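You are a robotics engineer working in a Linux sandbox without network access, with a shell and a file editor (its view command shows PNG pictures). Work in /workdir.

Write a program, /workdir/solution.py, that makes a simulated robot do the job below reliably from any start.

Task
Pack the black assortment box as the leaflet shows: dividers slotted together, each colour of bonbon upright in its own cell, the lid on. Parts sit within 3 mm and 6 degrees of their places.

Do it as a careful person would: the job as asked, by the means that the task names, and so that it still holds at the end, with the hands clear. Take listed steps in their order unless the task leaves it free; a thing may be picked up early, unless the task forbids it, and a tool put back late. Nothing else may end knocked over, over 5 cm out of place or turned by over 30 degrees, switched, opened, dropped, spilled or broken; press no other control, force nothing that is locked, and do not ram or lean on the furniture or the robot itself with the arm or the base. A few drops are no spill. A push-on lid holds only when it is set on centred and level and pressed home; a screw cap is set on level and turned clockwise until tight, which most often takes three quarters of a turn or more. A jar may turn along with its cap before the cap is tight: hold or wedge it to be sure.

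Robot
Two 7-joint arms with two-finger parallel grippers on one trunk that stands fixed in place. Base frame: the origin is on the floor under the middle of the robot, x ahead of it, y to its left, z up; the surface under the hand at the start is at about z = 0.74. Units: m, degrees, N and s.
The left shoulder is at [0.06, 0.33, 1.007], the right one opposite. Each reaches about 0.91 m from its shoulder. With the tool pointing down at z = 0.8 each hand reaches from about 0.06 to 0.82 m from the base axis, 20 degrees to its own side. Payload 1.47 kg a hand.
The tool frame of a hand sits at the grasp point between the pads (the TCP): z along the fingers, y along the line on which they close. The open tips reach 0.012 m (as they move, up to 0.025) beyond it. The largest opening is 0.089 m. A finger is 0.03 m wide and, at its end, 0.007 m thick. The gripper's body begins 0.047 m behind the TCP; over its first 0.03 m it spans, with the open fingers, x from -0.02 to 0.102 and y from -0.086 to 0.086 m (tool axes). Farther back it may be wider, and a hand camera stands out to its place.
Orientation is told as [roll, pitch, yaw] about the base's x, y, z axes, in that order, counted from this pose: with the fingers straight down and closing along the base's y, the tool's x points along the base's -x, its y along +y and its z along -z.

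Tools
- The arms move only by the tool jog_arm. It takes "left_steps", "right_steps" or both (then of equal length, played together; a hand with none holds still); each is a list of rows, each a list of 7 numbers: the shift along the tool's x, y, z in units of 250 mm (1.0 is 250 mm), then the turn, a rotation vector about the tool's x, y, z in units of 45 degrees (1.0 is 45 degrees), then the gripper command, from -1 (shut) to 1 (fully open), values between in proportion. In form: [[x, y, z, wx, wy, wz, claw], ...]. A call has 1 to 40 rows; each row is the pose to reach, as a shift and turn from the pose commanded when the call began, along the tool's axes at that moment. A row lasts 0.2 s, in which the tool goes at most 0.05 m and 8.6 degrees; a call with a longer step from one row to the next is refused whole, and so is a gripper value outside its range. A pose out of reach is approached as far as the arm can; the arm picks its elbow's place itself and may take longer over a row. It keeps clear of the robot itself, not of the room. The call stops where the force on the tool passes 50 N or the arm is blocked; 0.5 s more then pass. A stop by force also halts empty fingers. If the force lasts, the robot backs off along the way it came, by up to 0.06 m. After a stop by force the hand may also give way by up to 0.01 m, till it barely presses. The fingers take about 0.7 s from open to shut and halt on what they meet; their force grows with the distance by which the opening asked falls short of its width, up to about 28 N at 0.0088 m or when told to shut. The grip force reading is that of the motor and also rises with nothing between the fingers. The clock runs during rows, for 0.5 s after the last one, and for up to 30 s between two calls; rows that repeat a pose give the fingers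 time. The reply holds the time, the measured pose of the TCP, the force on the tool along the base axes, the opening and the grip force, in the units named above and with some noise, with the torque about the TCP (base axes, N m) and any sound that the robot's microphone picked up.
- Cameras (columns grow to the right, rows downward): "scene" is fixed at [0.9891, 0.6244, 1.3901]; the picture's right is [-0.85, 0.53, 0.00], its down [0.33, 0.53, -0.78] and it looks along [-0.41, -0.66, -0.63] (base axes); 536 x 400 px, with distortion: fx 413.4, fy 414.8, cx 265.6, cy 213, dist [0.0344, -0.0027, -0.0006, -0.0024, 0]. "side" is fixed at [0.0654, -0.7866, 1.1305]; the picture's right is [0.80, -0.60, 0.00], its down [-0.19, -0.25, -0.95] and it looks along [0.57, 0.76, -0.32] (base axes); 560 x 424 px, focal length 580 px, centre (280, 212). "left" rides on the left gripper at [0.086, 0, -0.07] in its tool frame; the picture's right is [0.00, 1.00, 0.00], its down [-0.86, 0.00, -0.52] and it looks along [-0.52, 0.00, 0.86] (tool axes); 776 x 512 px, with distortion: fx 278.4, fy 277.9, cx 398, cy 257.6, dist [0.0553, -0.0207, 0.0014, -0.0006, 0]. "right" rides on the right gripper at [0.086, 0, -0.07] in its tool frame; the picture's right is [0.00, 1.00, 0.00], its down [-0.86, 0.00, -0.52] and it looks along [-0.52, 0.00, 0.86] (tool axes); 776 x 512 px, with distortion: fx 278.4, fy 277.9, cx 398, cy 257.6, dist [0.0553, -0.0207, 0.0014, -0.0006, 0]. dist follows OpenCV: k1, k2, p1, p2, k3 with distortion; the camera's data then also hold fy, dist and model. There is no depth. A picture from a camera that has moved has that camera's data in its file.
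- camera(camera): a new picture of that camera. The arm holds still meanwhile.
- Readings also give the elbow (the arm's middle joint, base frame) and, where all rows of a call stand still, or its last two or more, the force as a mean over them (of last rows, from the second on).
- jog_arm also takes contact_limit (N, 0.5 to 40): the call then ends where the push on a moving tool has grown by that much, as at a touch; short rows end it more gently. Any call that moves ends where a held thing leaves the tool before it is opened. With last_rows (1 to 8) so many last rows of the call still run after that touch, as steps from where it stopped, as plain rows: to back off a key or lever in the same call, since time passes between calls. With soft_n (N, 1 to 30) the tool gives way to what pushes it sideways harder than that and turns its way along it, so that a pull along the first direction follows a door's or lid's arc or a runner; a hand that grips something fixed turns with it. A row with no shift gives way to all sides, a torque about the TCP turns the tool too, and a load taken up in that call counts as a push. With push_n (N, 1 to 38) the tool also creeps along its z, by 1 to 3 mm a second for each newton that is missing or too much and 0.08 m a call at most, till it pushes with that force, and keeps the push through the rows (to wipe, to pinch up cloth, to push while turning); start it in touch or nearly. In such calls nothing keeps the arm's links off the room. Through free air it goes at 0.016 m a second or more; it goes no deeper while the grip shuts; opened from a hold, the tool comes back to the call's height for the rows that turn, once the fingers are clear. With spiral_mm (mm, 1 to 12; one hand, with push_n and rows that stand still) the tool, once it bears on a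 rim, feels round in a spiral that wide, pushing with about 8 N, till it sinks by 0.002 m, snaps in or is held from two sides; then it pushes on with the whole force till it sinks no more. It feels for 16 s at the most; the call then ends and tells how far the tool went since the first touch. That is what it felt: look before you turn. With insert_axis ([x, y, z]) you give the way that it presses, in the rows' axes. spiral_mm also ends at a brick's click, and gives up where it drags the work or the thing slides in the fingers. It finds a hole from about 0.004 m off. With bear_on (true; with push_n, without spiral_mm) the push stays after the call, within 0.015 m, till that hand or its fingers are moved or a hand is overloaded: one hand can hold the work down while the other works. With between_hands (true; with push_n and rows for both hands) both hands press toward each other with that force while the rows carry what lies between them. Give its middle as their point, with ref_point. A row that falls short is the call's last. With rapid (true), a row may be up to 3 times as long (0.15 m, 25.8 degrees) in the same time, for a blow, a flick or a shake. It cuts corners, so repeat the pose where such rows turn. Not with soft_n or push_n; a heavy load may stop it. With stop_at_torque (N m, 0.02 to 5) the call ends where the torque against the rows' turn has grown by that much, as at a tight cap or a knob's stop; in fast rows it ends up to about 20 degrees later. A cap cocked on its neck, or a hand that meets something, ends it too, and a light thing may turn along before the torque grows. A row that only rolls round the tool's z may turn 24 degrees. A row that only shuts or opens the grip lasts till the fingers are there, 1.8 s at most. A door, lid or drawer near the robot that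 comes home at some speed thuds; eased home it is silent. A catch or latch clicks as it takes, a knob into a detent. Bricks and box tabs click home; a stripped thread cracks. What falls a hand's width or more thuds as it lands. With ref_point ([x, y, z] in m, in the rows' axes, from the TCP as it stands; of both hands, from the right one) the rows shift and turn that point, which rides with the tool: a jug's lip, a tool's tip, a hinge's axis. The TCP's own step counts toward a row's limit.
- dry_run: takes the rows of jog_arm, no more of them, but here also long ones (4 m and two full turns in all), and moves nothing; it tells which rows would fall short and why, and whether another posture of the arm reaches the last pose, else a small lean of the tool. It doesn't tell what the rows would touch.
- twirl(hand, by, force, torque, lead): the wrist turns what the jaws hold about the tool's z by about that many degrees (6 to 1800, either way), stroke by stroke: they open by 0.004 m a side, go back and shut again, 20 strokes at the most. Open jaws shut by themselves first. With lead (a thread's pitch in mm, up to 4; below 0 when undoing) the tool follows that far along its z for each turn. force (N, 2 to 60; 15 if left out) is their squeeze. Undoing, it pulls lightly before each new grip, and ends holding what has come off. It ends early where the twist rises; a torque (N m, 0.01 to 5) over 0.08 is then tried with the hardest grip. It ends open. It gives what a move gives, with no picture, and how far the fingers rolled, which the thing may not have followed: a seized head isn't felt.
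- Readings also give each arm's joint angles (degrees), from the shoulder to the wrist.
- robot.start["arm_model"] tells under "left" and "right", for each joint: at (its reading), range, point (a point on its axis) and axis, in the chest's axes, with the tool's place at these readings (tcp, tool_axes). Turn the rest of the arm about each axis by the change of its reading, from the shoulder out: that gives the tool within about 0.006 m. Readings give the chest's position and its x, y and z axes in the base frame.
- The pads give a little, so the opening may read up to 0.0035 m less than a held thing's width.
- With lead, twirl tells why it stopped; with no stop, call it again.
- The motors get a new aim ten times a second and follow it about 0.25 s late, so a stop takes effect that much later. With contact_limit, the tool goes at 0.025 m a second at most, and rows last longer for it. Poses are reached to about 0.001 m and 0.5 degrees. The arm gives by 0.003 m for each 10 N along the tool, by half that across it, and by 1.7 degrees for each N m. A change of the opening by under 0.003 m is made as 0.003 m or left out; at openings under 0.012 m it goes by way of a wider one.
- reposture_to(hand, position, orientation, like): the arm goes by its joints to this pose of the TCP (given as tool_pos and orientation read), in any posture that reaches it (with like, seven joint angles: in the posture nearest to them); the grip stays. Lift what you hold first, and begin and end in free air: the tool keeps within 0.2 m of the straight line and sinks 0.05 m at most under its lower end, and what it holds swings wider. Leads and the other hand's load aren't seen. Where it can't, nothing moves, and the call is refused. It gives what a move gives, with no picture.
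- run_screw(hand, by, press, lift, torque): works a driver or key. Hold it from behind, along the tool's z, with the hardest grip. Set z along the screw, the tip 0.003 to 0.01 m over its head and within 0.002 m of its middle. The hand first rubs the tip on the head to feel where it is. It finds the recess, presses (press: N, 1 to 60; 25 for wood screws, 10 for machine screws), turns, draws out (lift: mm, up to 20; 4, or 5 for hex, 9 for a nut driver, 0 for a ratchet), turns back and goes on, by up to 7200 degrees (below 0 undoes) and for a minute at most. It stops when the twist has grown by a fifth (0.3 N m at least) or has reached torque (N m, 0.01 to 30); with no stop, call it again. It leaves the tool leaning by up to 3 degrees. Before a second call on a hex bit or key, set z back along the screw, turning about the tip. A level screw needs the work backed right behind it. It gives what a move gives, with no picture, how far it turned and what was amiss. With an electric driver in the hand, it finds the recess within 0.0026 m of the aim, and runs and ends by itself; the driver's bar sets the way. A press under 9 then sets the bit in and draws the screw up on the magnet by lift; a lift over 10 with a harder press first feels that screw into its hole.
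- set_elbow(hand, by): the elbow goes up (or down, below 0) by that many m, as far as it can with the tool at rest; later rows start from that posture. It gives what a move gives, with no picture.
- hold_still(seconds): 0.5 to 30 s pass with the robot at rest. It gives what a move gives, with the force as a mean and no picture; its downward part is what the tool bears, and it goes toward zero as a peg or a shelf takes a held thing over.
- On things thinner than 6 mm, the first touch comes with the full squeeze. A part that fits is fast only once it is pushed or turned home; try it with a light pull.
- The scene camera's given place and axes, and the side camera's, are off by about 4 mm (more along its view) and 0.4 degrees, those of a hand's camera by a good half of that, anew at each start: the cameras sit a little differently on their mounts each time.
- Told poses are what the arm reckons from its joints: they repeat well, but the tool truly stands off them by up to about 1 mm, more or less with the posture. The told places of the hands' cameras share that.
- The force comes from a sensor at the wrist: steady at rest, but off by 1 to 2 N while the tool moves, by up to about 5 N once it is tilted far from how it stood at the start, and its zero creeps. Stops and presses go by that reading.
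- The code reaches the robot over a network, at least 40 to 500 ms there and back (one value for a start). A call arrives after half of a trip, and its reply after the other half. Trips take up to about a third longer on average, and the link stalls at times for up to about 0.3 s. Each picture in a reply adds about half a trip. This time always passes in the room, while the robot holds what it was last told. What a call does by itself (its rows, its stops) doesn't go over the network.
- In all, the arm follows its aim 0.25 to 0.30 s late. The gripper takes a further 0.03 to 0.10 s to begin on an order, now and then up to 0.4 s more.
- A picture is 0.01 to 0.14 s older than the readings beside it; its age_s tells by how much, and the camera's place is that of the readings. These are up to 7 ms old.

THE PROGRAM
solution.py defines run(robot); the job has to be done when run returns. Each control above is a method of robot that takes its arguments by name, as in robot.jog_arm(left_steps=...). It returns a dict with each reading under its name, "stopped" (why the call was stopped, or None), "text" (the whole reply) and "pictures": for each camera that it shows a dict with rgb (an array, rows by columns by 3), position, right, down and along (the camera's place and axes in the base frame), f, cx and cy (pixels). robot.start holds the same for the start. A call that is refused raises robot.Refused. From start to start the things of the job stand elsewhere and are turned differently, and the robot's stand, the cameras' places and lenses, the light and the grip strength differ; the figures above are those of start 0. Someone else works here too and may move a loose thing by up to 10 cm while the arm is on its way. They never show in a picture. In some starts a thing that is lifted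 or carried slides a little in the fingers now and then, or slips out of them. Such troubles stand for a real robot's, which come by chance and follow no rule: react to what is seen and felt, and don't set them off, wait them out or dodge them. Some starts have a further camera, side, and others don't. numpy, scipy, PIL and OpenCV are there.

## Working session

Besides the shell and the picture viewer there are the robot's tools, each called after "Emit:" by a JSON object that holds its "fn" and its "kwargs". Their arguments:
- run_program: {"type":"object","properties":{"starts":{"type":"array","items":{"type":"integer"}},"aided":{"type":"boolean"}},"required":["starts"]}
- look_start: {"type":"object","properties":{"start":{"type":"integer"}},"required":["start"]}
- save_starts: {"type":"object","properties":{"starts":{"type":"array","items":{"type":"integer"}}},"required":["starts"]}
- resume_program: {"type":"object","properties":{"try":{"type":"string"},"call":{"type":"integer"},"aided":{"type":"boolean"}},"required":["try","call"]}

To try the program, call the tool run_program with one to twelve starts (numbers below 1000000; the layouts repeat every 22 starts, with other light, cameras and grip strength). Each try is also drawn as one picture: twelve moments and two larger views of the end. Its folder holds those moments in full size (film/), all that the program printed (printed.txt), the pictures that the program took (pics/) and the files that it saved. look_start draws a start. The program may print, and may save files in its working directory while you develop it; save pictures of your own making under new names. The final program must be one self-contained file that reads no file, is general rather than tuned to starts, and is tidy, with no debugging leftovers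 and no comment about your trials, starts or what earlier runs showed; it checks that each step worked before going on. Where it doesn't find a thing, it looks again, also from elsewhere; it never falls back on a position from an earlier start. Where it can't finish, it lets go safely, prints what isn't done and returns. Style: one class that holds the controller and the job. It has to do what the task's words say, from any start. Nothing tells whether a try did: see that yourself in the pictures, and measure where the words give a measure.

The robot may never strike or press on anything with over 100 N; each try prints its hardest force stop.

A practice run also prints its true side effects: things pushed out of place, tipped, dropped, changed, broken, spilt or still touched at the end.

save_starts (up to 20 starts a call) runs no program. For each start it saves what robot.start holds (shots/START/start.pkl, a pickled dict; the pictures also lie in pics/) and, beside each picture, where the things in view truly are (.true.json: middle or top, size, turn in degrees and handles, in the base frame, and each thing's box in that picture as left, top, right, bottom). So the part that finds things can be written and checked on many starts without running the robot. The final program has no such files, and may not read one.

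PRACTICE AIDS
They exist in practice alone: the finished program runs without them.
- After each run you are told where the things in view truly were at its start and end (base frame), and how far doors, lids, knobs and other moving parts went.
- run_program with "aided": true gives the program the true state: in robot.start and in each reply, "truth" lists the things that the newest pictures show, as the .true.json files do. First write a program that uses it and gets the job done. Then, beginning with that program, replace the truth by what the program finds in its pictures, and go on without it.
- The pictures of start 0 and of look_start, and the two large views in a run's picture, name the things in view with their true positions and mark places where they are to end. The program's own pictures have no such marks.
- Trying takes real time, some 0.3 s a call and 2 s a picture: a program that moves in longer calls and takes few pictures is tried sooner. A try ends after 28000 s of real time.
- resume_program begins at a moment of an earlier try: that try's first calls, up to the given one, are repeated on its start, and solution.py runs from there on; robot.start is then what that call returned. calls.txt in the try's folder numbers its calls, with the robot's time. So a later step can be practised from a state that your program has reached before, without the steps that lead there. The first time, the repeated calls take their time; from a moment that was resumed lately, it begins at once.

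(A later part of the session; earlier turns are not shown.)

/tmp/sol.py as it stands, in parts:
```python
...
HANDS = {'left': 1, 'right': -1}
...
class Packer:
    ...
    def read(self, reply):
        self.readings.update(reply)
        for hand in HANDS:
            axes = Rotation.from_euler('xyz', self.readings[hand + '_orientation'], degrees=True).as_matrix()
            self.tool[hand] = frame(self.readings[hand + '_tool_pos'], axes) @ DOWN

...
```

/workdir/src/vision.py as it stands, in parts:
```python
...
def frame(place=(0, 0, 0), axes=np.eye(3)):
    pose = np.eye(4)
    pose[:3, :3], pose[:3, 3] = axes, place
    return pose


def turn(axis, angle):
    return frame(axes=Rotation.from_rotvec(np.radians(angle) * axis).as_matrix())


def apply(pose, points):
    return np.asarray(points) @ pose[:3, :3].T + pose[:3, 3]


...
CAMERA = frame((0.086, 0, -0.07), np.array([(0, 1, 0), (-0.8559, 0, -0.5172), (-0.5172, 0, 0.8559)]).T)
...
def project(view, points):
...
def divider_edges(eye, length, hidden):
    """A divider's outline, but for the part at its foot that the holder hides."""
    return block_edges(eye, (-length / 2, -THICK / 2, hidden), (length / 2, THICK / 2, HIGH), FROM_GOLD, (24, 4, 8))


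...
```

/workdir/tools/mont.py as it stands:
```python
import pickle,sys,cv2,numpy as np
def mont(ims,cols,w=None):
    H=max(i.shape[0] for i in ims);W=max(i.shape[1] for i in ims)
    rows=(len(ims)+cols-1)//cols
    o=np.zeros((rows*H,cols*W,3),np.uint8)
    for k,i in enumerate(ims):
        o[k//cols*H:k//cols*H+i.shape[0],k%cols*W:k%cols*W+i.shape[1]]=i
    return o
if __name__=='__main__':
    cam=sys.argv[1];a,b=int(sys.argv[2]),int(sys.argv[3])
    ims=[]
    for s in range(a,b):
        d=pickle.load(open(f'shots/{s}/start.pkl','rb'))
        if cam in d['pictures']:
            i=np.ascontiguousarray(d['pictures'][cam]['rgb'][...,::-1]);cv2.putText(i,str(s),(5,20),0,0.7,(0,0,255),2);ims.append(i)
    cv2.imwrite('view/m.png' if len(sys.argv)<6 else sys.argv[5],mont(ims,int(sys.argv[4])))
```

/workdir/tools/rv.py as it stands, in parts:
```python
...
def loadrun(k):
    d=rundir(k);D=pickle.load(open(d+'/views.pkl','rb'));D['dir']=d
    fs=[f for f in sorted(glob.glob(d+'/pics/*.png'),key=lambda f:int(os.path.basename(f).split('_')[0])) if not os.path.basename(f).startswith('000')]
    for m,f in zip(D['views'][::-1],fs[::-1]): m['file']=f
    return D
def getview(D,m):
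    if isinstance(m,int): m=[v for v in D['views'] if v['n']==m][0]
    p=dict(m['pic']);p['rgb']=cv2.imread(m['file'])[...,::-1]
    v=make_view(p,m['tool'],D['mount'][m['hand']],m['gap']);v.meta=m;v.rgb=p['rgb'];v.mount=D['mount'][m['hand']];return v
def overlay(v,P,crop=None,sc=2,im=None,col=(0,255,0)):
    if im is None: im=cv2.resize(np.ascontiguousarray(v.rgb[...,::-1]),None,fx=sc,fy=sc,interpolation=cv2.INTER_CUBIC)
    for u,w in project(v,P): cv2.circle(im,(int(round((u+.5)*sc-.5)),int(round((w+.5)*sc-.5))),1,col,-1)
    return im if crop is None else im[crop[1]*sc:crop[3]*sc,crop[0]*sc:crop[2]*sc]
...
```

Emit:
{"fn": "run_program", "kwargs": {"starts": [3,13,21,20,15], "aided": true}}

```text
start 3: the program ran to its end; ended at 481 s after 258 calls; force stops 0; side effects: none; picture: runs/015_start3/film.png
truly, at the start (base frame, m): long divider middle [0.588, 0.276, 0.755], turned -103.0 degrees; short divider middle [0.51, 0.293, 0.755], turned -103.0 degrees; short divider middle [0.549, 0.285, 0.755], turned -103.0 degrees; lemon bonbon middle [0.783, -0.102, 0.753], turned 72.0 degrees; espresso bonbon middle [0.584, -0.09, 0.761], turned 138.0 degrees; cherry bonbon middle [0.672, -0.054, 0.753], turned -100.0 degrees; apricot bonbon middle [0.499, -0.317, 0.753], turned 23.0 degrees; coconut bonbon middle [0.561, -0.218, 0.757], turned -105.0 degrees; lime bonbon middle [0.428, 0.004, 0.753], turned 35.0 degrees; clear gift lid middle [0.804, 0.277, 0.766], turned -112.0 degrees; rose bonbon middle [0.602, -0.158, 0.761], turned -90.0 degrees; divider holder middle [0.549, 0.285, 0.746], turned -103.0 degrees; marble slab middle [0.633, -0.185, 0.744], turned -90.0 degrees; blueberry bonbon middle [0.664, -0.212, 0.761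], turned -90.0 degrees; assortment box middle [0.653, 0.06, 0.751], turned -90.0 degrees
truly, at the end (base frame, m): long divider middle [0.654, 0.059, 0.757], turned 90.0 degrees; short divider middle [0.654, 0.038, 0.757], turned 180.0 degrees; short divider middle [0.654, 0.079, 0.757], turned -180.0 degrees; lemon bonbon middle [0.783, -0.102, 0.753], turned 72.0 degrees; espresso bonbon middle [0.584, -0.09, 0.761], turned 138.0 degrees; cherry bonbon middle [0.672, -0.054, 0.753], turned -100.0 degrees; apricot bonbon middle [0.499, -0.317, 0.753], turned 23.0 degrees; coconut bonbon middle [0.561, -0.218, 0.757], turned -105.0 degrees; lime bonbon middle [0.428, 0.004, 0.753], turned 35.0 degrees; clear gift lid middle [0.804, 0.277, 0.766], turned -112.0 degrees; divider holder middle [0.549, 0.285, 0.746], turned -103.0 degrees; rose bonbon middle [0.602, -0.158, 0.761], turned -90.0 degrees; blueberry bonbon middle [0.664, -0.212, 0.761], turned -90.0 degrees; marble slab middle [0.633, -0.185, 0.744], turned -90.0 degrees
Stopped: the short divider would not go into its place. Not done: short divider, cherry, lime, lemon, coconut, apricot, espresso, lid.

start 13: the program ran to its end; ended at 196 s after 109 calls; force stops 0; side effects: none; picture: runs/015_start13/film.png
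truly, at the start (base frame, m): long divider middle [0.651, 0.268, 0.755], turned -71.0 degrees; short divider middle [0.575, 0.242, 0.755], turned -71.0 degrees; short divider middle [0.613, 0.255, 0.755], turned -71.0 degrees; lemon bonbon middle [0.702, 0.123, 0.753], turned 107.0 degrees; espresso bonbon middle [0.465, 0.092, 0.753], turned 144.0 degrees; cherry bonbon middle [0.382, -0.331, 0.753], turned -137.0 degrees; apricot bonbon middle [0.572, -0.302, 0.761], turned 76.0 degrees; coconut bonbon middle [0.458, 0.007, 0.753], turned -92.0 degrees; lime bonbon middle [0.717, -0.075, 0.753], turned -135.0 degrees; clear gift lid middle [0.819, 0.223, 0.766], turned 89.0 degrees; rose bonbon middle [0.582, -0.218, 0.761], turned -97.0 degrees; marble slab middle [0.61, -0.249, 0.744], turned -97.0 degrees; blueberry bonbon middle [0.637, -0.279, 0.761], turned -97.0 degrees; assortment box middle [0.603, 0.01, 0.751], turned -90.0 degrees; divider holder middle [0.613, 0.255, 0.746], turned -71.0 degrees
truly, at the end (base frame, m): long divider middle [0.604, 0.01, 0.757], turned -90.0 degrees; short divider middle [0.605, -0.011, 0.757], turned 0.0 degrees; short divider middle [0.605, 0.031, 0.757], turned 0.0 degrees; lemon bonbon middle [0.702, 0.123, 0.753], turned 107.0 degrees; espresso bonbon middle [0.465, 0.092, 0.753], turned 144.0 degrees; cherry bonbon middle [0.382, -0.331, 0.753], turned -137.0 degrees; apricot bonbon middle [0.572, -0.302, 0.761], turned 76.0 degrees; coconut bonbon middle [0.458, 0.007, 0.753], turned -92.0 degrees; lime bonbon middle [0.717, -0.075, 0.753], turned -135.0 degrees; clear gift lid middle [0.819, 0.223, 0.766], turned 89.0 degrees; blueberry bonbon middle [0.637, -0.279, 0.761], turned -97.0 degrees; rose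 bonbon middle [0.582, -0.218, 0.761], turned -97.0 degrees; divider holder middle [0.613, 0.255, 0.746], turned -71.0 degrees; marble slab middle [0.61, -0.249, 0.744], turned -97.0 degrees
Stopped: the short divider was not found. Not done: short divider, cherry, lime, lemon, coconut, apricot, espresso, lid.

start 21: the program ran to its end; ended at 243 s after 126 calls; force stops 0; side effects: none; picture: runs/015_start21/film.png
truly, at the start (base frame, m): long divider middle [0.585, 0.163, 0.755], turned -64.0 degrees; short divider middle [0.513, 0.127, 0.755], turned -64.0 degrees; short divider middle [0.549, 0.145, 0.755], turned -64.0 degrees; lemon bonbon middle [0.798, -0.366, 0.753], turned 33.0 degrees; espresso bonbon middle [0.69, -0.164, 0.757], turned 113.0 degrees; cherry bonbon middle [0.737, -0.382, 0.753], turned -131.0 degrees; apricot bonbon middle [0.44, -0.159, 0.753], turned -164.0 degrees; coconut bonbon middle [0.503, -0.308, 0.753], turned -156.0 degrees; lime bonbon middle [0.497, -0.092, 0.753], turned 48.0 degrees; clear gift lid middle [0.823, 0.305, 0.766], turned 128.0 degrees; divider holder middle [0.549, 0.145, 0.746], turned -64.0 degrees; rose bonbon middle [0.602, -0.258, 0.761], turned -90.0 degrees; assortment box middle [0.653, -0.04, 0.751], turned -90.0 degrees; marble slab middle [0.633, -0.285, 0.744], turned -90.0 degrees; blueberry bonbon middle [0.664, -0.312, 0.761], turned -90.0 degrees
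truly, at the end (base frame, m): long divider middle [0.654, -0.041, 0.757], turned -90.0 degrees; short divider middle [0.654, -0.02, 0.757], turned -1.0 degrees; short divider middle [0.466, 0.022, 0.741], turned -29.0 degrees; lemon bonbon middle [0.798, -0.366, 0.753], turned 33.0 degrees; espresso bonbon middle [0.69, -0.164, 0.757], turned 113.0 degrees; cherry bonbon middle [0.737, -0.382, 0.753], turned -131.0 degrees; apricot bonbon middle [0.44, -0.159, 0.753], turned -164.0 degrees; coconut bonbon middle [0.503, -0.308, 0.753], turned -156.0 degrees; lime bonbon middle [0.497, -0.092, 0.753], turned 48.0 degrees; clear gift lid middle [0.823, 0.305, 0.766], turned 128.0 degrees; rose bonbon middle [0.602, -0.258, 0.761], turned -90.0 degrees; marble slab middle [0.633, -0.285, 0.744], turned -90.0 degrees; blueberry bonbon middle [0.664, -0.312, 0.761], turned -90.0 degrees; divider holder middle [0.549, 0.145, 0.746], turned -63.0 degrees
Stopped: the short divider could not be gripped. Not done: short divider, cherry, lime, lemon, coconut, apricot, espresso, lid.

start 20: the program ran to its end; ended at 288 s after 159 calls; force stops 0; side effects: none; picture: runs/015_start20/film.png
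truly, at the start (base frame, m): long divider middle [0.611, 0.249, 0.755], turned -75.0 degrees; short divider middle [0.533, 0.228, 0.755], turned -75.0 degrees; short divider middle [0.572, 0.238, 0.755], turned -75.0 degrees; lemon bonbon middle [0.386, -0.067, 0.753], turned 70.0 degrees; espresso bonbon middle [0.507, 0.071, 0.753], turned -145.0 degrees; cherry bonbon middle [0.412, 0.012, 0.753], turned -96.0 degrees; apricot bonbon middle [0.466, -0.236, 0.753], turned 167.0 degrees; coconut bonbon middle [0.656, -0.39, 0.753], turned 145.0 degrees; lime bonbon middle [0.679, -0.208, 0.753], turned -166.0 degrees; clear gift lid middle [0.757, 0.143, 0.766], turned -100.0 degrees; rose bonbon middle [0.552, -0.208, 0.761], turned -90.0 degrees; blueberry bonbon middle [0.614, -0.262, 0.761], turned -90.0 degrees; marble slab middle [0.583, -0.235, 0.744], turned -90.0 degrees; leaflet middle [0.83, -0.191, 0.873], turned -94.0 degrees; assortment box middle [0.603, 0.01, 0.751], turned -90.0 degrees; divider holder middle [0.572, 0.238, 0.746], turned -75.0 degrees
truly, at the end (base frame, m): long divider middle [0.604, 0.01, 0.757], turned -90.0 degrees; short divider middle [0.604, 0.03, 0.757], turned 0.0 degrees; short divider middle [0.604, -0.012, 0.757], turned 0.0 degrees; lemon bonbon middle [0.386, -0.067, 0.753], turned 70.0 degrees; espresso bonbon middle [0.507, 0.071, 0.753], turned -145.0 degrees; cherry bonbon middle [0.412, 0.012, 0.753], turned -96.0 degrees; apricot bonbon middle [0.466, -0.236, 0.753], turned 167.0 degrees; coconut bonbon middle [0.656, -0.39, 0.753], turned 145.0 degrees; lime bonbon middle [0.679, -0.208, 0.753], turned -166.0 degrees; clear gift lid middle [0.757, 0.143, 0.766], turned -100.0 degrees; divider holder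 middle [0.572, 0.238, 0.746], turned -75.0 degrees; rose bonbon middle [0.552, -0.208, 0.761], turned -90.0 degrees; blueberry bonbon middle [0.614, -0.262, 0.761], turned -90.0 degrees; marble slab middle [0.583, -0.235, 0.744], turned -90.0 degrees
Stopped: the short divider was not found. Not done: short divider, cherry, lime, lemon, coconut, apricot, espresso, lid.

start 15: the program ran to its end; ended at 406 s after 280 calls; force stops 0; side effects: none; picture: runs/015_start15/film.png
truly, at the start (base frame, m): long divider middle [0.685, 0.196, 0.755], turned -97.0 degrees; short divider middle [0.606, 0.206, 0.755], turned -97.0 degrees; short divider middle [0.645, 0.201, 0.755], turned -97.0 degrees; lemon bonbon middle [0.545, -0.326, 0.753], turned -24.0 degrees; espresso bonbon middle [0.534, -0.038, 0.753], turned 66.0 degrees; cherry bonbon middle [0.639, -0.184, 0.761], turned 98.0 degrees; apricot bonbon middle [0.537, 0.088, 0.753], turned -147.0 degrees; coconut bonbon middle [0.743, -0.147, 0.753], turned 119.0 degrees; lime bonbon middle [0.738, -0.242, 0.753], turned -64.0 degrees; clear gift lid middle [0.863, 0.163, 0.766], turned -101.0 degrees; divider holder middle [0.645, 0.201, 0.746], turned -97.0 degrees; rose bonbon middle [0.602, -0.258, 0.761], turned -90.0 degrees; marble slab middle [0.633, -0.285, 0.744], turned -90.0 degrees; blueberry bonbon middle [0.664, -0.312, 0.761], turned -90.0 degrees; assortment box middle [0.653, -0.04, 0.751], turned -90.0 degrees
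truly, at the end (base frame, m): long divider middle [0.654, -0.035, 0.76], turned 90.0 degrees; short divider middle [0.654, -0.014, 0.76], turned 180.0 degrees; short divider middle [0.44, -0.09, 0.751], turned 30.0 degrees; lemon bonbon middle [0.545, -0.326, 0.753], turned -24.0 degrees; espresso bonbon middle [0.534, -0.038, 0.753], turned 66.0 degrees; cherry bonbon middle [0.639, -0.184, 0.761], turned 98.0 degrees; apricot bonbon middle [0.537, 0.088, 0.753], turned -147.0 degrees; coconut bonbon middle [0.743, -0.147, 0.753], turned 119.0 degrees; lime bonbon middle [0.738, -0.242, 0.753], turned -64.0 degrees; clear gift lid middle [0.863, 0.163, 0.766], turned -101.0 degrees; rose bonbon middle [0.602, -0.258, 0.761], turned -90.0 degrees; marble slab middle [0.633, -0.285, 0.744], turned -90.0 degrees; blueberry bonbon middle [0.664, -0.312, 0.761], turned -90.0 degrees; divider holder middle [0.645, 0.201, 0.746], turned -97.0 degrees
Stopped: the short divider would not go into its place. Not done: short divider, cherry, lime, lemon, coconut, apricot, espresso, lid.
```

```bash
cd /workdir && for r in 3 13 20 21 15; do echo "## $r"; grep -E 'is_seated|== PUT|fallen' runs/015_start$r/log.txt | grep -v LOOK | grep -v 'travel' | cut -c1-170 | head -9; done; cat > /tmp/c.py <<'E'
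exec(open('/workdir/tools/rv.py').read())
ims=[]
for r in ('015_start3','015_start13','015_start20'):
    D=loadrun(r)
    vs=[m for m in D['views'] if 'is_seated' in m['who']][:3]
    for m in vs:
        v=getview(D,m); c=project(v,m['box'][:3,3]).astype(int)
        im=cv2.resize(np.ascontiguousarray(v.rgb[...,::-1]),None,fx=2,fy=2,interpolation=cv2.INTER_CUBIC)
        im=cv2.copyMakeBorder(im,400,400,400,400,0)
        ims.append(im[400+2*c[1]-200:400+2*c[1]+200,400+2*c[0]-230:400+2*c[0]+230])
cv2.imwrite('view/a.png',mont(ims,3))
E
python /tmp/c.py
```

```text
## 3
== PUT long divider at call 9
   FIT is_seated long divider [653.9 56.6 744.9] y-90.1 l0.0 d[0.3 -0.5 -1.1][-0.0 -0.0 -0.0] 0.83/60 TRUE [654 58 757] y90 t0
== PUT short divider at call 24
   FIT is_seated short divider [654.2 78.8 744.7] y0.0 l0.2 d[-0.2 -0.4 -0.8][0.0 0.2 0.1] 0.61/44 TRUE [654 79 757] y180 t0
== PUT short divider at call 46
   FIT is_seated short divider [654.0 36.5 744.8] y0.1 l1.0 d[-0.3 -0.5 -0.9][-0.0 -1.0 0.1] 0.49/35 TRUE [653 37 757] y180 t0
   FIT fallen short divider [654.2 35.9 744.8] y177.3 l8.9 d[0.0 0.0 0.0][-0.0 -0.0 0.0] 0.62/110 TRUE [653 37 757] y180 t0
   FIT is_seated short divider [654.4 36.7 745.1] y179.9 l0.1 d[-0.0 -0.5 -0.5][0.0 0.1 0.0] 0.49/35 TRUE [654 37 757] y180 t0
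   FIT fallen short divider [656.4 31.8 744.4] y3.1 l9.0 d[0.0 0.0 0.0][0.0 0.0 0.0] 0.61/104 TRUE [654 37 757] y180 t0
## 13
== PUT long divider at call 9
   FIT is_seated long divider [605.1 8.3 745.8] y89.9 l0.1 d[0.6 -0.6 -1.0][0.0 -0.1 0.0] 0.78/56 TRUE [604 8 757] y-90 t0
== PUT short divider at call 24
   FIT is_seated short divider [604.9 30.0 746.2] y179.6 l1.1 d[0.2 0.1 -0.8][-0.0 -1.1 -0.3] 0.58/42 TRUE [605 30 757] y0 t0
== PUT short divider at call 48
   FIT is_seated short divider [604.6 -11.7 746.4] y179.7 l0.6 d[0.3 0.4 -0.5][-0.0 -0.6 -0.2] 0.47/34 TRUE [605 -11 757] y0 t0
## 20
== PUT long divider at call 10
   FIT is_seated long divider [604.1 8.1 745.6] y89.8 l0.2 d[-0.1 -0.4 -0.8][-0.0 -0.2 -0.2] 0.50/36 TRUE [603 8 757] y-90 t1
   FIT fallen long divider [605.0 8.2 746.1] y90.0 l2.9 d[0.0 0.0 0.0][0.0 -0.0 -0.0] 0.68/73 TRUE [603 8 757] y-90 t1
   FIT is_seated long divider [604.4 8.3 745.9] y89.8 l0.2 d[0.2 -0.2 -0.7][0.0 -0.2 -0.3] 0.79/57 TRUE [604 9 757] y-90 t0
== PUT short divider at call 44
   FIT is_seated short divider [605.1 29.2 745.8] y-179.9 l0.9 d[0.2 -0.2 -0.8][-0.0 -0.9 0.0] 0.56/40 TRUE [605 29 757] y0 t0
== PUT short divider at call 58
   FIT is_seated short divider [604.6 -12.8 746.0] y-179.9 l0.7 d[-0.3 -0.3 -0.3][0.0 0.7 0.0] 0.49/35 TRUE [604 -13 757] y0 t0
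   FIT fallen short divider [604.8 -23.1 748.8] y178.5 l26.7 d[0.0 0.0 0.0][0.0 0.0 -0.0] 0.74/129 TRUE [604 -13 757] y0 t0
## 21
== PUT long divider at call 9
   FIT is_seated long divider [654.8 -43.7 745.4] y89.5 l0.3 d[0.3 -0.4 -0.9][0.0 0.3 -0.1] 0.54/39 TRUE [654 -41 757] y-90 t0
== PUT short divider at call 24
   FIT is_seated short divider [654.9 -21.6 745.1] y179.2 l0.4 d[0.1 0.5 -1.0][0.0 -0.4 -0.5] 0.65/47 TRUE [654 -20 757] y-1 t0
== PUT short divider at call 42
   FIT fallen short divider [578.8 100.7 751.5] y89.8 l83.8 d[0.0 0.0 0.0][0.0 -0.0 0.0] 0.90/130 TRUE [588 102 753] y-90 t90
   FIT fallen short divider [582.6 101.1 754.0] y103.0 l93.3 d[0.0 0.0 0.0][-0.0 -0.0 -0.0] 0.91/131 TRUE [592 104 753] y-77 t90
   FIT fallen short divider [460.8 8.9 738.8] y149.6 l82.5 d[0.0 0.0 0.0][0.0 0.0 0.0] 0.90/129 TRUE [465 20 741] y-30 t90
## 15
== PUT long divider at call 9
   FIT is_seated long divider [654.0 -41.3 744.6] y-90.2 l0.1 d[0.1 -0.2 -0.7][0.0 -0.1 -0.1] 0.67/48 TRUE [654 -41 757] y90 t0
== PUT short divider at call 24
   FIT is_seated short divider [653.5 -20.0 744.5] y0.2 l0.1 d[-0.4 0.3 -1.1][-0.0 0.1 0.1] 0.67/48 TRUE [653 -20 757] y-180 t0
== PUT short divider at call 47
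60 t106 slide_home/is_seated/look_down/park/rest l [382.0 461.1 980.4] e[2.0 1.1 0.4]0.2 F[0.0 -0.2 0.1] g14.0/0.0 q[-2 -17 -15]
   FIT is_seated short divider [654.6 -62.6 744.9] y179.9 l0.8 d[0.3 -0.3 -0.6][-0.0 -0.8 -0.2] 0.47/34 TRUE [654 -62 757] y0 t1
   FIT fallen short divider [656.1 -61.7 745.6] y-2.3 l5.4 d[0.0 0.0 0.0][0.0 0.0 0.0] 0.63/106 TRUE [654 -62 757] y0 t1
   FIT is_seated short divider [654.7 -60.7 746.2] y0.0 l0.1 d[0.0 0.1 -0.7][0.0 -0.1 0.0] 0.49/35 TRUE [654 -61 757] y0 t0
```

View /workdir/view/a.png

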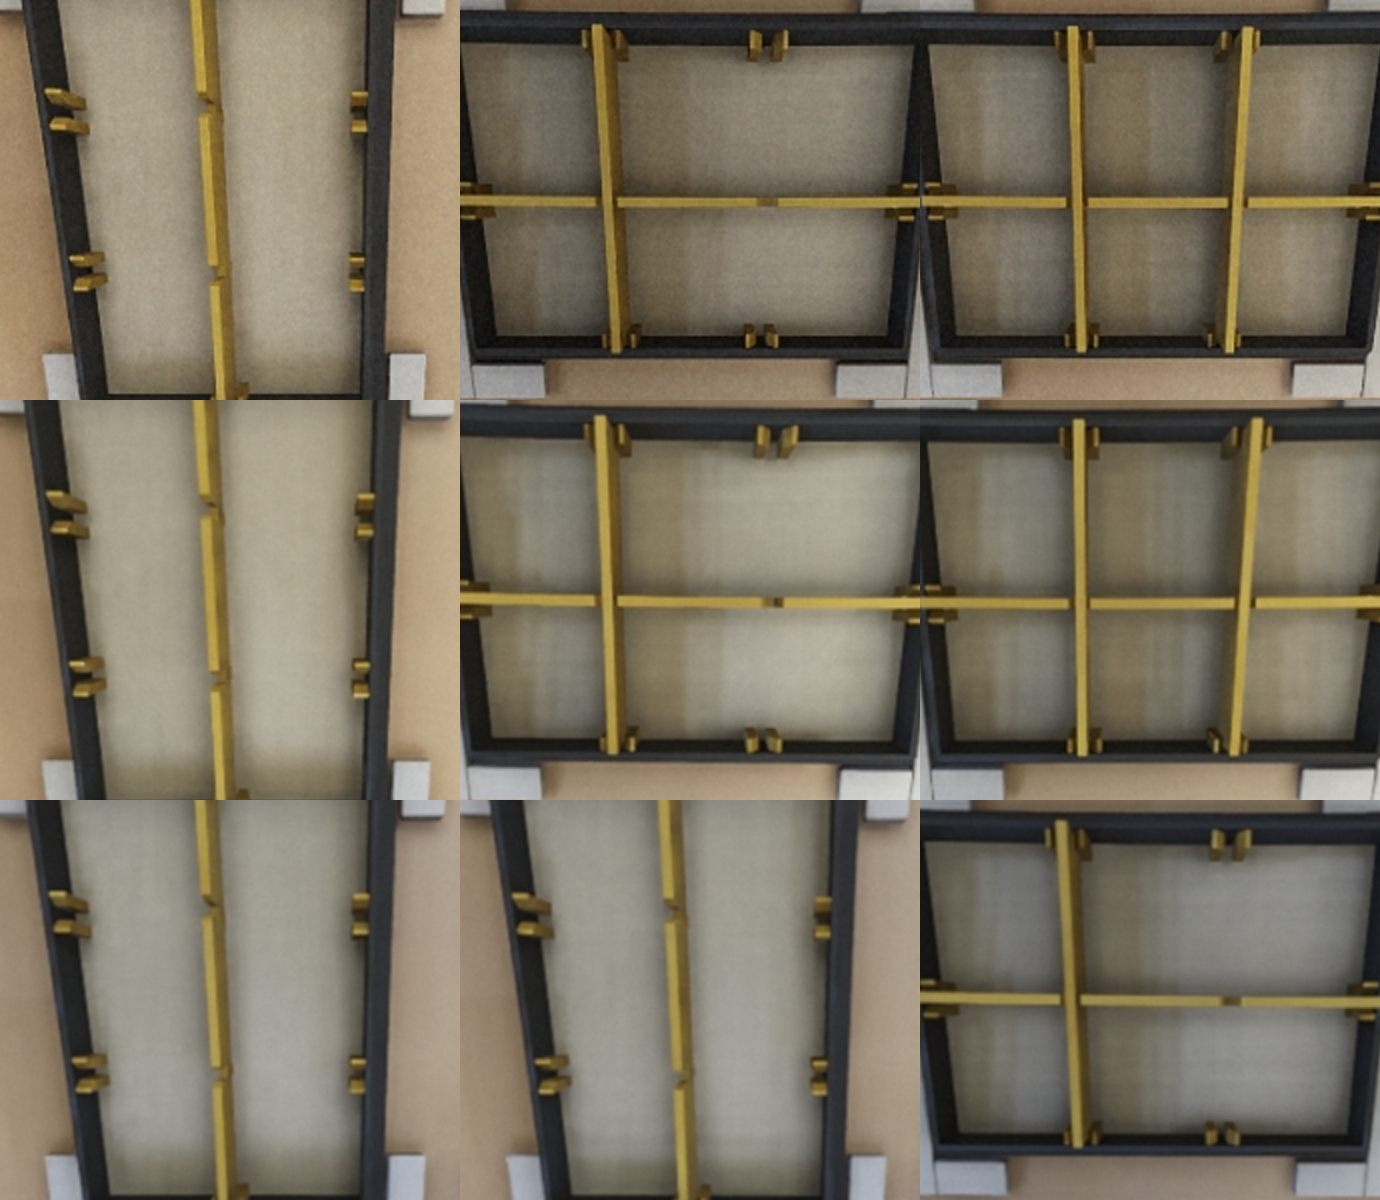

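```bash
cd /workdir && awk '/== PUT short divider at call 42/{f=1} f' runs/015_start21/log.txt | sed 's/the commanded pose now.*//; s/the force on the tool changed by as much as was asked/TOUCH/' | cut -c1-260 | head -120
```

```text
== PUT short divider at call 42
   PLAN short divider [550 143 743] lean 0 right yaw -64 tilt -0 cost 1.78 crowd 1.99 room 0.194 twist 73 spare 0.049
43 t82 park/rest l [378.5 459.7 981.1] e[-1.5 -0.3 1.1]0.0 F[0.1 -0.2 0.2] g14.0/0.0 q[9 -27 -10]
44 t88 take/travel r [557.2 125.8 829.0] e[-1.1 0.2 0.8]0.4 F[-0.1 0.3 -0.1] g20.0/0.1 q[54 -20 -82]
45 LOOK take r
   FIT confirm short divider [550.8 141.3 743.1] y116.0 l0.0 d[0.9 -1.9 0.1][0.0 -0.0 0.4] 0.93/67 TRUE [549 145 755] y-64 t0
46 t91 take r [558.8 123.5 779.1] e[-0.5 -0.2 0.8]0.2 F[-0.1 0.3 0.3] g20.0/0.0 q[54 -18 -82]
47 LOOK take r
   FIT study short divider [550.9 141.4 743.3] y116.0 l0.0 d[0.1 0.1 0.2][0.0 -0.0 -0.0] 0.88/126 TRUE [549 145 755] y-64 t0
48 t93 take/close_on/set_gap r [558.7 123.7 778.5] e[-0.5 0.0 -0.0]0.3 F[-0.6 0.1 0.2] g2.4/24.6 q[54 -18 -82]
49 t96 slide_home/carry/travel r [586.8 54.0 840.2] e[-48.5 118.0 24.8]72.9 F[-0.4 0.4 -0.1] g0.0/23.1 q[55 -28 -48] !! stopped in row 11 (right hand): the held thing left the tool; the commanded pose is now the measured one
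   !! start_afresh short divider right
50 t97 start_afresh/empty/let_go/set_gap r [586.9 53.8 840.1] e[0.1 -0.2 -0.1]0.0 F[-0.6 0.3 0.1] g20.0/0.1 q[55 -28 -48]
51 t99 start_afresh/empty/let_go r [586.4 53.5 885.5] e[-0.3 -0.6 0.3]0.0 F[-0.2 0.1 -0.1] g20.0/0.1 q[54 -28 -47]
   !! search short divider
52 t104 start_afresh/search/look_down/park/rest r [379.9 -459.9 979.5] e[-0.1 0.1 -0.5]0.3 F[-0.2 0.2 0.1] g20.0/0.1 q[34 -47 3]
53 t108 start_afresh/search/look_down/travel l [486.1 17.3 880.8] e[-0.3 -1.2 0.7]0.1 F[0.1 -0.2 0.2] g14.0/0.0 q[29 10 53]
54 LOOK start_afresh/search/look_down l
55 t110 start_afresh/search/look_down/travel l [555.8 87.7 881.1] e[-0.6 -0.8 1.0]0.1 F[0.0 0.0 -0.1] g14.0/0.1 q[21 7 39]
56 LOOK start_afresh/search/look_down l
   FIT refit_box box [655.1 -42.8 740.3] y-90.4 l0.0 d[0.4 0.3 0.3][0.0 -0.0 -0.1] 0.93/160 TRUE [654 -41 751] y-90 t0
   FIT fallen short divider [578.8 100.7 751.5] y89.8 l83.8 d[0.0 0.0 0.0][0.0 -0.0 0.0] 0.90/130 TRUE [588 102 753] y-90 t90
   PLAN short divider [579 101 751] lean 84 left yaw -90 tilt -0 cost 0.39 crowd 0.42 room 0.170 twist 117 spare 0.162
57 t117 take/travel l [581.6 71.4 826.9] e[-0.1 0.1 0.6]0.1 F[0.0 0.2 0.1] g30.8/0.1 q[31 -5 117]
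58 LOOK take l
   FIT confirm short divider [577.7 100.8 751.1] y89.9 l85.0 d[-1.1 0.1 -0.4][1.2 0.1 0.6] 0.92/66 TRUE [588 102 753] y-90 t90
59 t120 take l [585.8 70.2 781.2] e[-0.3 -0.5 0.5]0.3 F[0.1 -0.2 0.4] g30.8/0.0 q[31 -5 117]
60 LOOK take l
   FIT study short divider [577.5 100.6 751.3] y90.1 l86.3 d[-0.2 -0.2 0.2][1.3 0.1 0.3] 0.84/121 TRUE [588 102 753] y-90 t90
61 t122 take/close_on/settle l [586.2 70.3 780.1] e[-0.6 -0.1 0.5]0.2 F[-0.2 -0.2 0.2] g30.8/0.0 q[31 -5 117]
62 t124 take/close_on l [586.6 70.1 778.0] e[-0.5 -0.3 4.4]0.2 F[0.2 0.0 0.3] g30.8/0.1 q[31 -5 117] stopped in row 6 (left hand): TOUCH; 
63 t125 take/close_on/set_gap l [586.7 70.4 778.5] e[0.1 0.3 0.5]0.2 F[0.4 -0.3 0.1] g19.2/0.0 q[31 -5 117] !! stopped in row 1 (left hand): the held thing left the tool; the commanded pose is now the measured one
64 t127 take/let_go/set_gap l [586.7 70.5 778.2] e[0.0 0.1 -0.3]0.1 F[0.2 -0.2 -0.1] g31.2/0.1 q[31 -5 117]
65 t128 take/let_go l [583.7 70.2 823.0] e[0.1 0.1 -0.4]0.1 F[0.0 -0.1 -0.1] g31.2/0.1 q[31 -5 117]
   !! take failed short divider
   PLAN short divider [579 101 751] lean 84 left yaw -90 tilt -0 cost 0.85 crowd 0.89 room 0.168 twist 116 spare 0.167
66 t130 take/travel l [581.4 83.4 826.5] e[-0.3 0.1 0.3]0.3 F[-0.2 0.0 -0.1] g31.2/0.1 q[31 -6 116]
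67 LOOK take l
   FIT confirm short divider [579.7 101.8 750.2] y90.3 l84.0 d[1.0 1.1 -1.3][0.2 0.4 0.6] 0.08/6 TRUE [592 104 753] y-77 t90
   !! take failed short divider
   !! search short divider
68 t133 locate/search/look_down/travel l [511.5 9.7 880.4] e[0.2 0.3 0.3]0.1 F[0.2 -0.2 0.2] g31.2/0.1 q[43 -2 110]
69 LOOK locate/search/look_down l
70 t136 locate/search/look_down/travel l [581.7 79.1 880.0] e[0.4 -0.3 -0.1]0.1 F[0.1 0.0 0.1] g31.2/0.1 q[35 -5 99]
71 LOOK locate/search/look_down l
   FIT refit_box box [654.1 -41.0 740.2] y-90.4 l0.0 d[-0.9 1.8 0.2][0.0 -0.0 -0.1] 0.93/98 TRUE [654 -41 751] y-90 t0
   FIT fallen short divider [582.6 101.1 754.0] y103.0 l93.3 d[0.0 0.0 0.0][-0.0 -0.0 -0.0] 0.91/131 TRUE [592 104 753] y-77 t90
   PLAN short divider [583 101 754] lean 93 right yaw 103 tilt 0 cost 0.29 crowd 0.21 room 0.146 twist -113 spare 0.035
72 t142 park/rest l [380.2 460.9 979.3] e[0.2 0.9 -0.7]0.2 F[0.2 0.0 0.2] g31.2/0.1 q[14 -32 -8]
73 t146 take/travel r [604.5 76.3 828.8] e[0.4 0.9 1.6]0.3 F[-0.3 0.0 0.2] g30.8/0.0 q[48 -24 104]
74 LOOK take r
   FIT confirm short divider [581.9 101.4 751.9] y103.1 l91.9 d[-0.7 0.3 -2.1][-1.4 0.1 -0.9] 0.96/69 TRUE [592 104 753] y-77 t90
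75 t150 take r [600.9 75.9 782.4] e[0.7 0.5 1.5]0.4 F[-0.2 0.5 0.2] g30.8/0.0 q[50 -24 104]
76 LOOK take r
   FIT study short divider [581.8 101.5 751.8] y103.2 l90.9 d[-0.1 0.1 -0.1][-1.0 0.0 0.4] 0.93/134 TRUE [592 104 753] y-77 t90
77 t152 take/close_on/settle r [599.8 75.3 780.9] e[0.1 0.1 1.1]0.4 F[-0.7 0.3 -0.2] g30.8/0.1 q[51 -24 104]
78 t153 take/close_on/settle r [599.7 74.9 779.3] e[0.1 -0.2 0.1]0.3 F[-0.6 0.2 -0.2] g30.8/0.1 q[51 -24 104]
79 t155 take/close_on r [600.1 75.1 776.6] e[0.5 0.0 2.8]0.3 F[-0.3 0.2 0.7] g30.8/0.2 q[51 -23 104] stopped in row 7 (right hand): TOUCH; 
80 t157 take/close_on/set_gap r [600.2 75.3 777.1] e[0.1 0.2 0.5]0.1 F[0.1 0.0 1.9] g22.0/18.3 q[51 -23 103]
   !! hand_over
81 t158 hand_over r [600.3 75.2 789.0] e[-0.0 -0.0 0.4]0.1 F[-0.2 0.2 0.1] g22.0/17.8 q[51 -24 104]
82 t164 hand_over/travel r [460.2 -15.8 859.7] e[0.2 -0.8 -0.3]0.4 F[1.1 0.3 0.9] g22.0/18.7 q[17 10 -33]
   PLAN short divider [430 -6 834] lean 45 left yaw 180 tilt 0 cost -0.23 crowd 0.00 room 0.325 twist 18 spare 0.347
83 t168 hand_over/take/travel l [409.3 54.3 894.0] e[-1.0 -0.1 -0.1]0.3 F[0.1 0.3 0.0] g20.4/0.1 q[56 -31 -29]
84 LOOK hand_over/take l
   FIT confirm short divider [431.1 -7.6 834.8] y-179.5 l45.1 d[0.7 -1.8 1.0][0.2 0.1 0.4] 0.57/41 TRUE [430 2 843] y1 t44
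   !! take failed short divider
85 t172 hand_over/rest l [380.3 460.5 979.3] e[0.3 0.5 -0.7]0.2 F[0.1 -0.1 0.1] g20.4/0.0 q[14 -32 -8]
   !! start_afresh short divider right
   !! set_down
86 t177 start_afresh/empty/set_down/travel r [491.9 4.6 780.3] e[0.6 -0.0 -0.1]0.3 F[-0.4 0.6 0.0] g22.0/17.8 q[44 -6 65]
87 t180 start_afresh/empty/set_down r [490.9 4.3 765.3] e[-0.4 -0.3 5.9]0.3 F[-0.4 0.1 0.3] g22.0/18.6 q[44 -6 65] stopped in row 12 (right hand): TOUCH; 
88 t181 start_afresh/empty/let_go/set_gap r [490.8 4.2 765.2] e[-0.1 -0.1 -0.1]0.0 F[-0.4 0.1 -0.2] g30.8/0.0 q[44 -6 65]
89 t183 start_afresh/empty/let_go r [491.1 3.8 809.8] e[0.4 -0.6 -0.5]0.1 F[-0.2 0.4 -0.4] g30.8/0.2 q[44 -6 65]
   !! search short divider
90 t187 start_afresh/search/look_down/park/rest r [381.3 -460.0 980.7] e[1.3 0.0 0.7]0.2 F[-0.5 0.6 -0.1] g30.8/0.0 q[19 -35 -6]
91 t191 start_afresh/search/look_down/travel l [391.3 -32.0 880.8] e[0.2 -0.8 0.7]0.2 F[0.2 0.1 -0.1] g20.4/0.0 q[35 16 67]
92 LOOK start_afresh/search/look_down l
93 t194 start_afresh/search/look_down/travel l [461.0 38.5 880.8] e[-0.1 -0.3 0.7]0.2 F[-0.1 -0.1 0.0] g20.4/0.1 q[27 11 52]
94 LOOK start_afresh/search/look_down l
   FIT refit_box box [655.4 -44.0 739.3] y-90.3 l0.0 d[1.3 -3.0 -0.7][0.0 -0.0 0.1] 0.97/60 TRUE [654 -41 751] y-90 t0
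   FIT fallen short divider [460.8 8.9 738.8] y149.6 l82.5 d[0.0 0.0 0.0][0.0 0.0 0.0] 0.90/129 TRUE [465 20 741] y-30 t90
   PLAN short divider [461 9 739] lean 82 right yaw 150 tilt 0 cost 1.58 crowd 1.81 room 0.250 twist -67 spare 0.212
95 t200 park/rest l [380.4 460.2 980.5] e[0.4 0.2 0.5]0.3 F[0.0 -0.2 0.1] g20.4/0.0 q[7 -26 -11]
96 t204 take/travel r [486.9 -4.8 813.9] e[-0.0 0.1 0.2]0.4 F[-0.4 0.6 0.0] g30.8/0.0 q[44 -8 59]
97 LOOK take r
   FIT confirm short divider [458.7 10.2 738.3] y149.6 l84.3 d[-2.1 1.3 -0.5][1.8 0.0 -0.8] 0.94/68 TRUE [465 20 741] y-30 t90
98 t208 take r [488.6 2.5 768.7] e[0.4 0.2 -0.0]0.2 F[-0.2 0.2 0.1] g30.8/0.0 q[45 -7 61]
99 LOOK take r
   FIT study short divider [458.4 10.4 738.3] y149.6 l85.0 d[-0.3 0.2 -0.0][0.7 0.0 0.1] 0.87/125 TRUE [465 20 741] y-30 t90
100 t210 take/close_on r [488.3 3.0 766.9] e[-0.2 -0.3 5.3]0.4 F[-0.4 0.1 0.2] g30.8/0.1 q[45 -8 62] stopped in row 5 (right hand): TOUCH; 
101 t211 take/close_on/set_gap r [488.2 3.0 766.9] e[-0.1 0.0 0.0]0.0 F[-0.3 0.3 -0.1] g18.8/0.0 q[45 -8 62]
102 t213 take/let_go/set_gap r [488.2 3.0 766.9] e[-0.1 0.0 0.0]0.0 F[-0.4 0.1 0.1] g30.8/0.0 q[45 -8 62]
103 t214 take/let_go r [485.8 -0.9 811.4] e[0.4 -0.8 -0.3]0.0 F[-0.3 0.4 0.1] g30.8/0.0 q[46 -9 63]
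   !! take failed short divider
   PLAN short divider [461 9 739] lean 82 right yaw 150 tilt 0 cost 1.61 crowd 1.84 room 0.261 twist -68 spare 0.216
104 t215 take/travel r [477.1 1.0 813.6] e[0.5 -0.1 -0.0]0.3 F[-0.3 -0.2 0.6] g30.8/0.1 q[45 -7 61]
105 LOOK take r
   FIT confirm short divider [459.2 11.5 738.1] y150.8 l84.3 d[-1.6 2.6 -0.7][1.8 1.2 -0.4] 0.92/66 TRUE [465 21 741] y-29 t90
106 t219 take r [478.5 10.2 768.3] e[0.1 0.2 0.1]0.2 F[-0.5 -0.1 0.1] g30.8/0.0 q[46 -7 61]
107 LOOK take r
   FIT study short divider [459.1 11.2 738.8] y150.8 l84.9 d[-0.1 -0.3 0.7][0.6 0.1 -0.2] 0.90/130 TRUE [465 21 741] y-29 t90
108 t221 take/close_on r [478.7 10.0 767.0] e[-0.1 -0.5 5.1]0.8 F[-0.4 0.3 0.6] g30.8/0.0 q[46 -7 61] stopped in row 4 (right hand): TOUCH; 
109 t222 take/close_on/set_gap r [478.7 10.1 767.1] e[0.0 0.1 0.1]0.5 F[-0.6 0.1 0.3] g18.8/0.0 q[46 -7 62]
110 t223 take/let_go/set_gap r [478.7 10.1 767.0] e[0.0 0.1 0.0]0.5 F[-0.7 0.2 0.3] g30.8/0.2 q[46 -7 62]
111 t225 take/let_go r [474.8 6.7 811.5] e[-1.0 0.4 -0.3]0.5 F[-0.3 0.2 0.1] g30.8/0.2 q[47 -8 63]
   !! take failed short divider
   PLAN short divider [461 9 739] lean 82 right yaw 150 tilt 0 cost 1.70 crowd 1.93 room 0.285 twist -72 spare 0.229
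112 t227 take/travel r [445.8 19.2 813.8] e[0.3 -0.1 0.4]0.4 F[-0.2 0.8 0.7] g30.8/0.0 q[48 -7 66]
113 LOOK take r
   FIT confirm short divider [460.7 12.0 737.9] y151.2 l83.9 d[-0.1 3.1 -0.9][1.4 1.5 0.2] 0.92/66 TRUE [466 22 741] y-29 t90
   !! take failed short divider
   PLAN short divider [461 9 739] lean 82 right yaw 150 tilt 0 cost 1.70 crowd 1.93 room 0.285 twist -72 spare 0.229
114 t229 take/travel r [445.8 19.6 813.4] e[0.3 0.3 0.0]0.4 F[0.0 0.5 0.3] g30.8/0.1 q[48 -7 66]
115 LOOK take r
   FIT confirm short divider [460.8 12.1 737.9] y151.2 l83.9 d[-0.0 3.2 -0.9][1.4 1.5 0.5] 0.90/65 TRUE [466 22 741] y-29 t90
   !! take failed short divider
   PLAN short divider [461 9 739] lean 82 right yaw 150 tilt 0 cost 1.70 crowd 1.93 room 0.285 twist -72 spare 0.229
116 t230 take/travel r [445.8 19.5 813.4] e[0.3 0.2 0.0]0.4 F[-0.3 0.5 0.3] g30.8/0.0 q[48 -7 66]
117 LOOK take r
```

```bash
cd /workdir && cat > /tmp/c.py <<'E'
exec(open('/workdir/tools/rv.py').read())
D=loadrun('015_start21')
print({h:((inv(CAMERA)@D['mount'][h])[:3,3]*1e3).round(1) for h in HANDS},{h:Rotation.from_matrix((inv(CAMERA)@D['mount'][h])[:3,:3]).as_rotvec(degrees=True).round(2) for h in HANDS})
ims=[]
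for n,P,hid in ((45,frame((.5509,.1414,.7433))@turn(Z,116),.008),(47,frame((.5509,.1414,.7433))@turn(Z,116),.008),(99,None,0),(84,None,0)):
    v=getview(D,n)
    if P is None:
        P=(frame((.4584,.0104,.7383))@turn(Z,149.6)@turn(X,85) if n==99 else frame((.4311,-.0076,.8348))@turn(Z,180.5)@turn(X,45.1))
    e=divider_edges(apply(inv(P),v.camera[:3,3]),.081,hid)
    im=overlay(v,apply(P,e[:,0]),sc=3)
    c=project(v,P[:3,3]).astype(int)*3
    im=cv2.copyMakeBorder(im,400,400,400,400,0)
    ims.append(im[400+c[1]-350:400+c[1]+350,400+c[0]-350:400+c[0]+350])
    print([t for t in v.meta['truth'] if 'short' in t['name']])
cv2.imwrite('view/a.png',mont(ims,2))
E
python /tmp/c.py | cut -c1-600
```

```text
{'left': array([-0.4, -0.8,  4.5]), 'right': array([-0.9, -0.3, -1.4])} {'left': array([0.03, 0.19, 0.22]), 'right': array([0.04, 0.09, 0.17])}
[{'name': 'short divider', 'centre': [0.654, -0.02, 0.757], 'size': [0.081, 0.002, 0.022], 'yaw': -1.0, 'tilt': 0, 'foot_top_z': [0.746, 0.768]}, {'name': 'short divider', 'centre': [0.549, 0.145, 0.755], 'size': [0.081, 0.002, 0.022], 'yaw': -64.0, 'tilt': 0, 'foot_top_z': [0.744, 0.766]}]
[{'name': 'short divider', 'centre': [0.654, -0.02, 0.757], 'size': [0.081, 0.002, 0.022], 'yaw': -1.0, 'tilt': 0, 'foot_top_z': [0.746, 0.768]}, {'name': 'short divider', 'centre': [0.549, 0.145, 0.755], 'size': [0.081, 0.002, 0.022], 'yaw': -64.0, 'tilt': 0, 'foot_top_z': [0.744, 0.766]}]
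[{'name': 'short divider', 'centre': [0.654, -0.02, 0.757], 'size': [0.081, 0.002, 0.022], 'yaw': -1.0, 'tilt': 0, 'foot_top_z': [0.746, 0.768]}, {'name': 'short divider', 'centre': [0.465, 0.02, 0.741], 'size': [0.081, 0.002, 0.022], 'yaw': -30.0, 'tilt': 90, 'foot_top_z': [0.74, 0.742]}]
[{'name': 'short divider', 'centre': [0.654, -0.02, 0.757], 'size': [0.081, 0.002, 0.022], 'yaw': -1.0, 'tilt': 0, 'foot_top_z': [0.746, 0.768]}, {'name': 'short divider', 'centre': [0.43, 0.002, 0.843], 'size': [0.081, 0.002, 0.022], 'yaw': 1.0, 'tilt': 44, 'foot_top_z': [0.834, 0.852]}]
```

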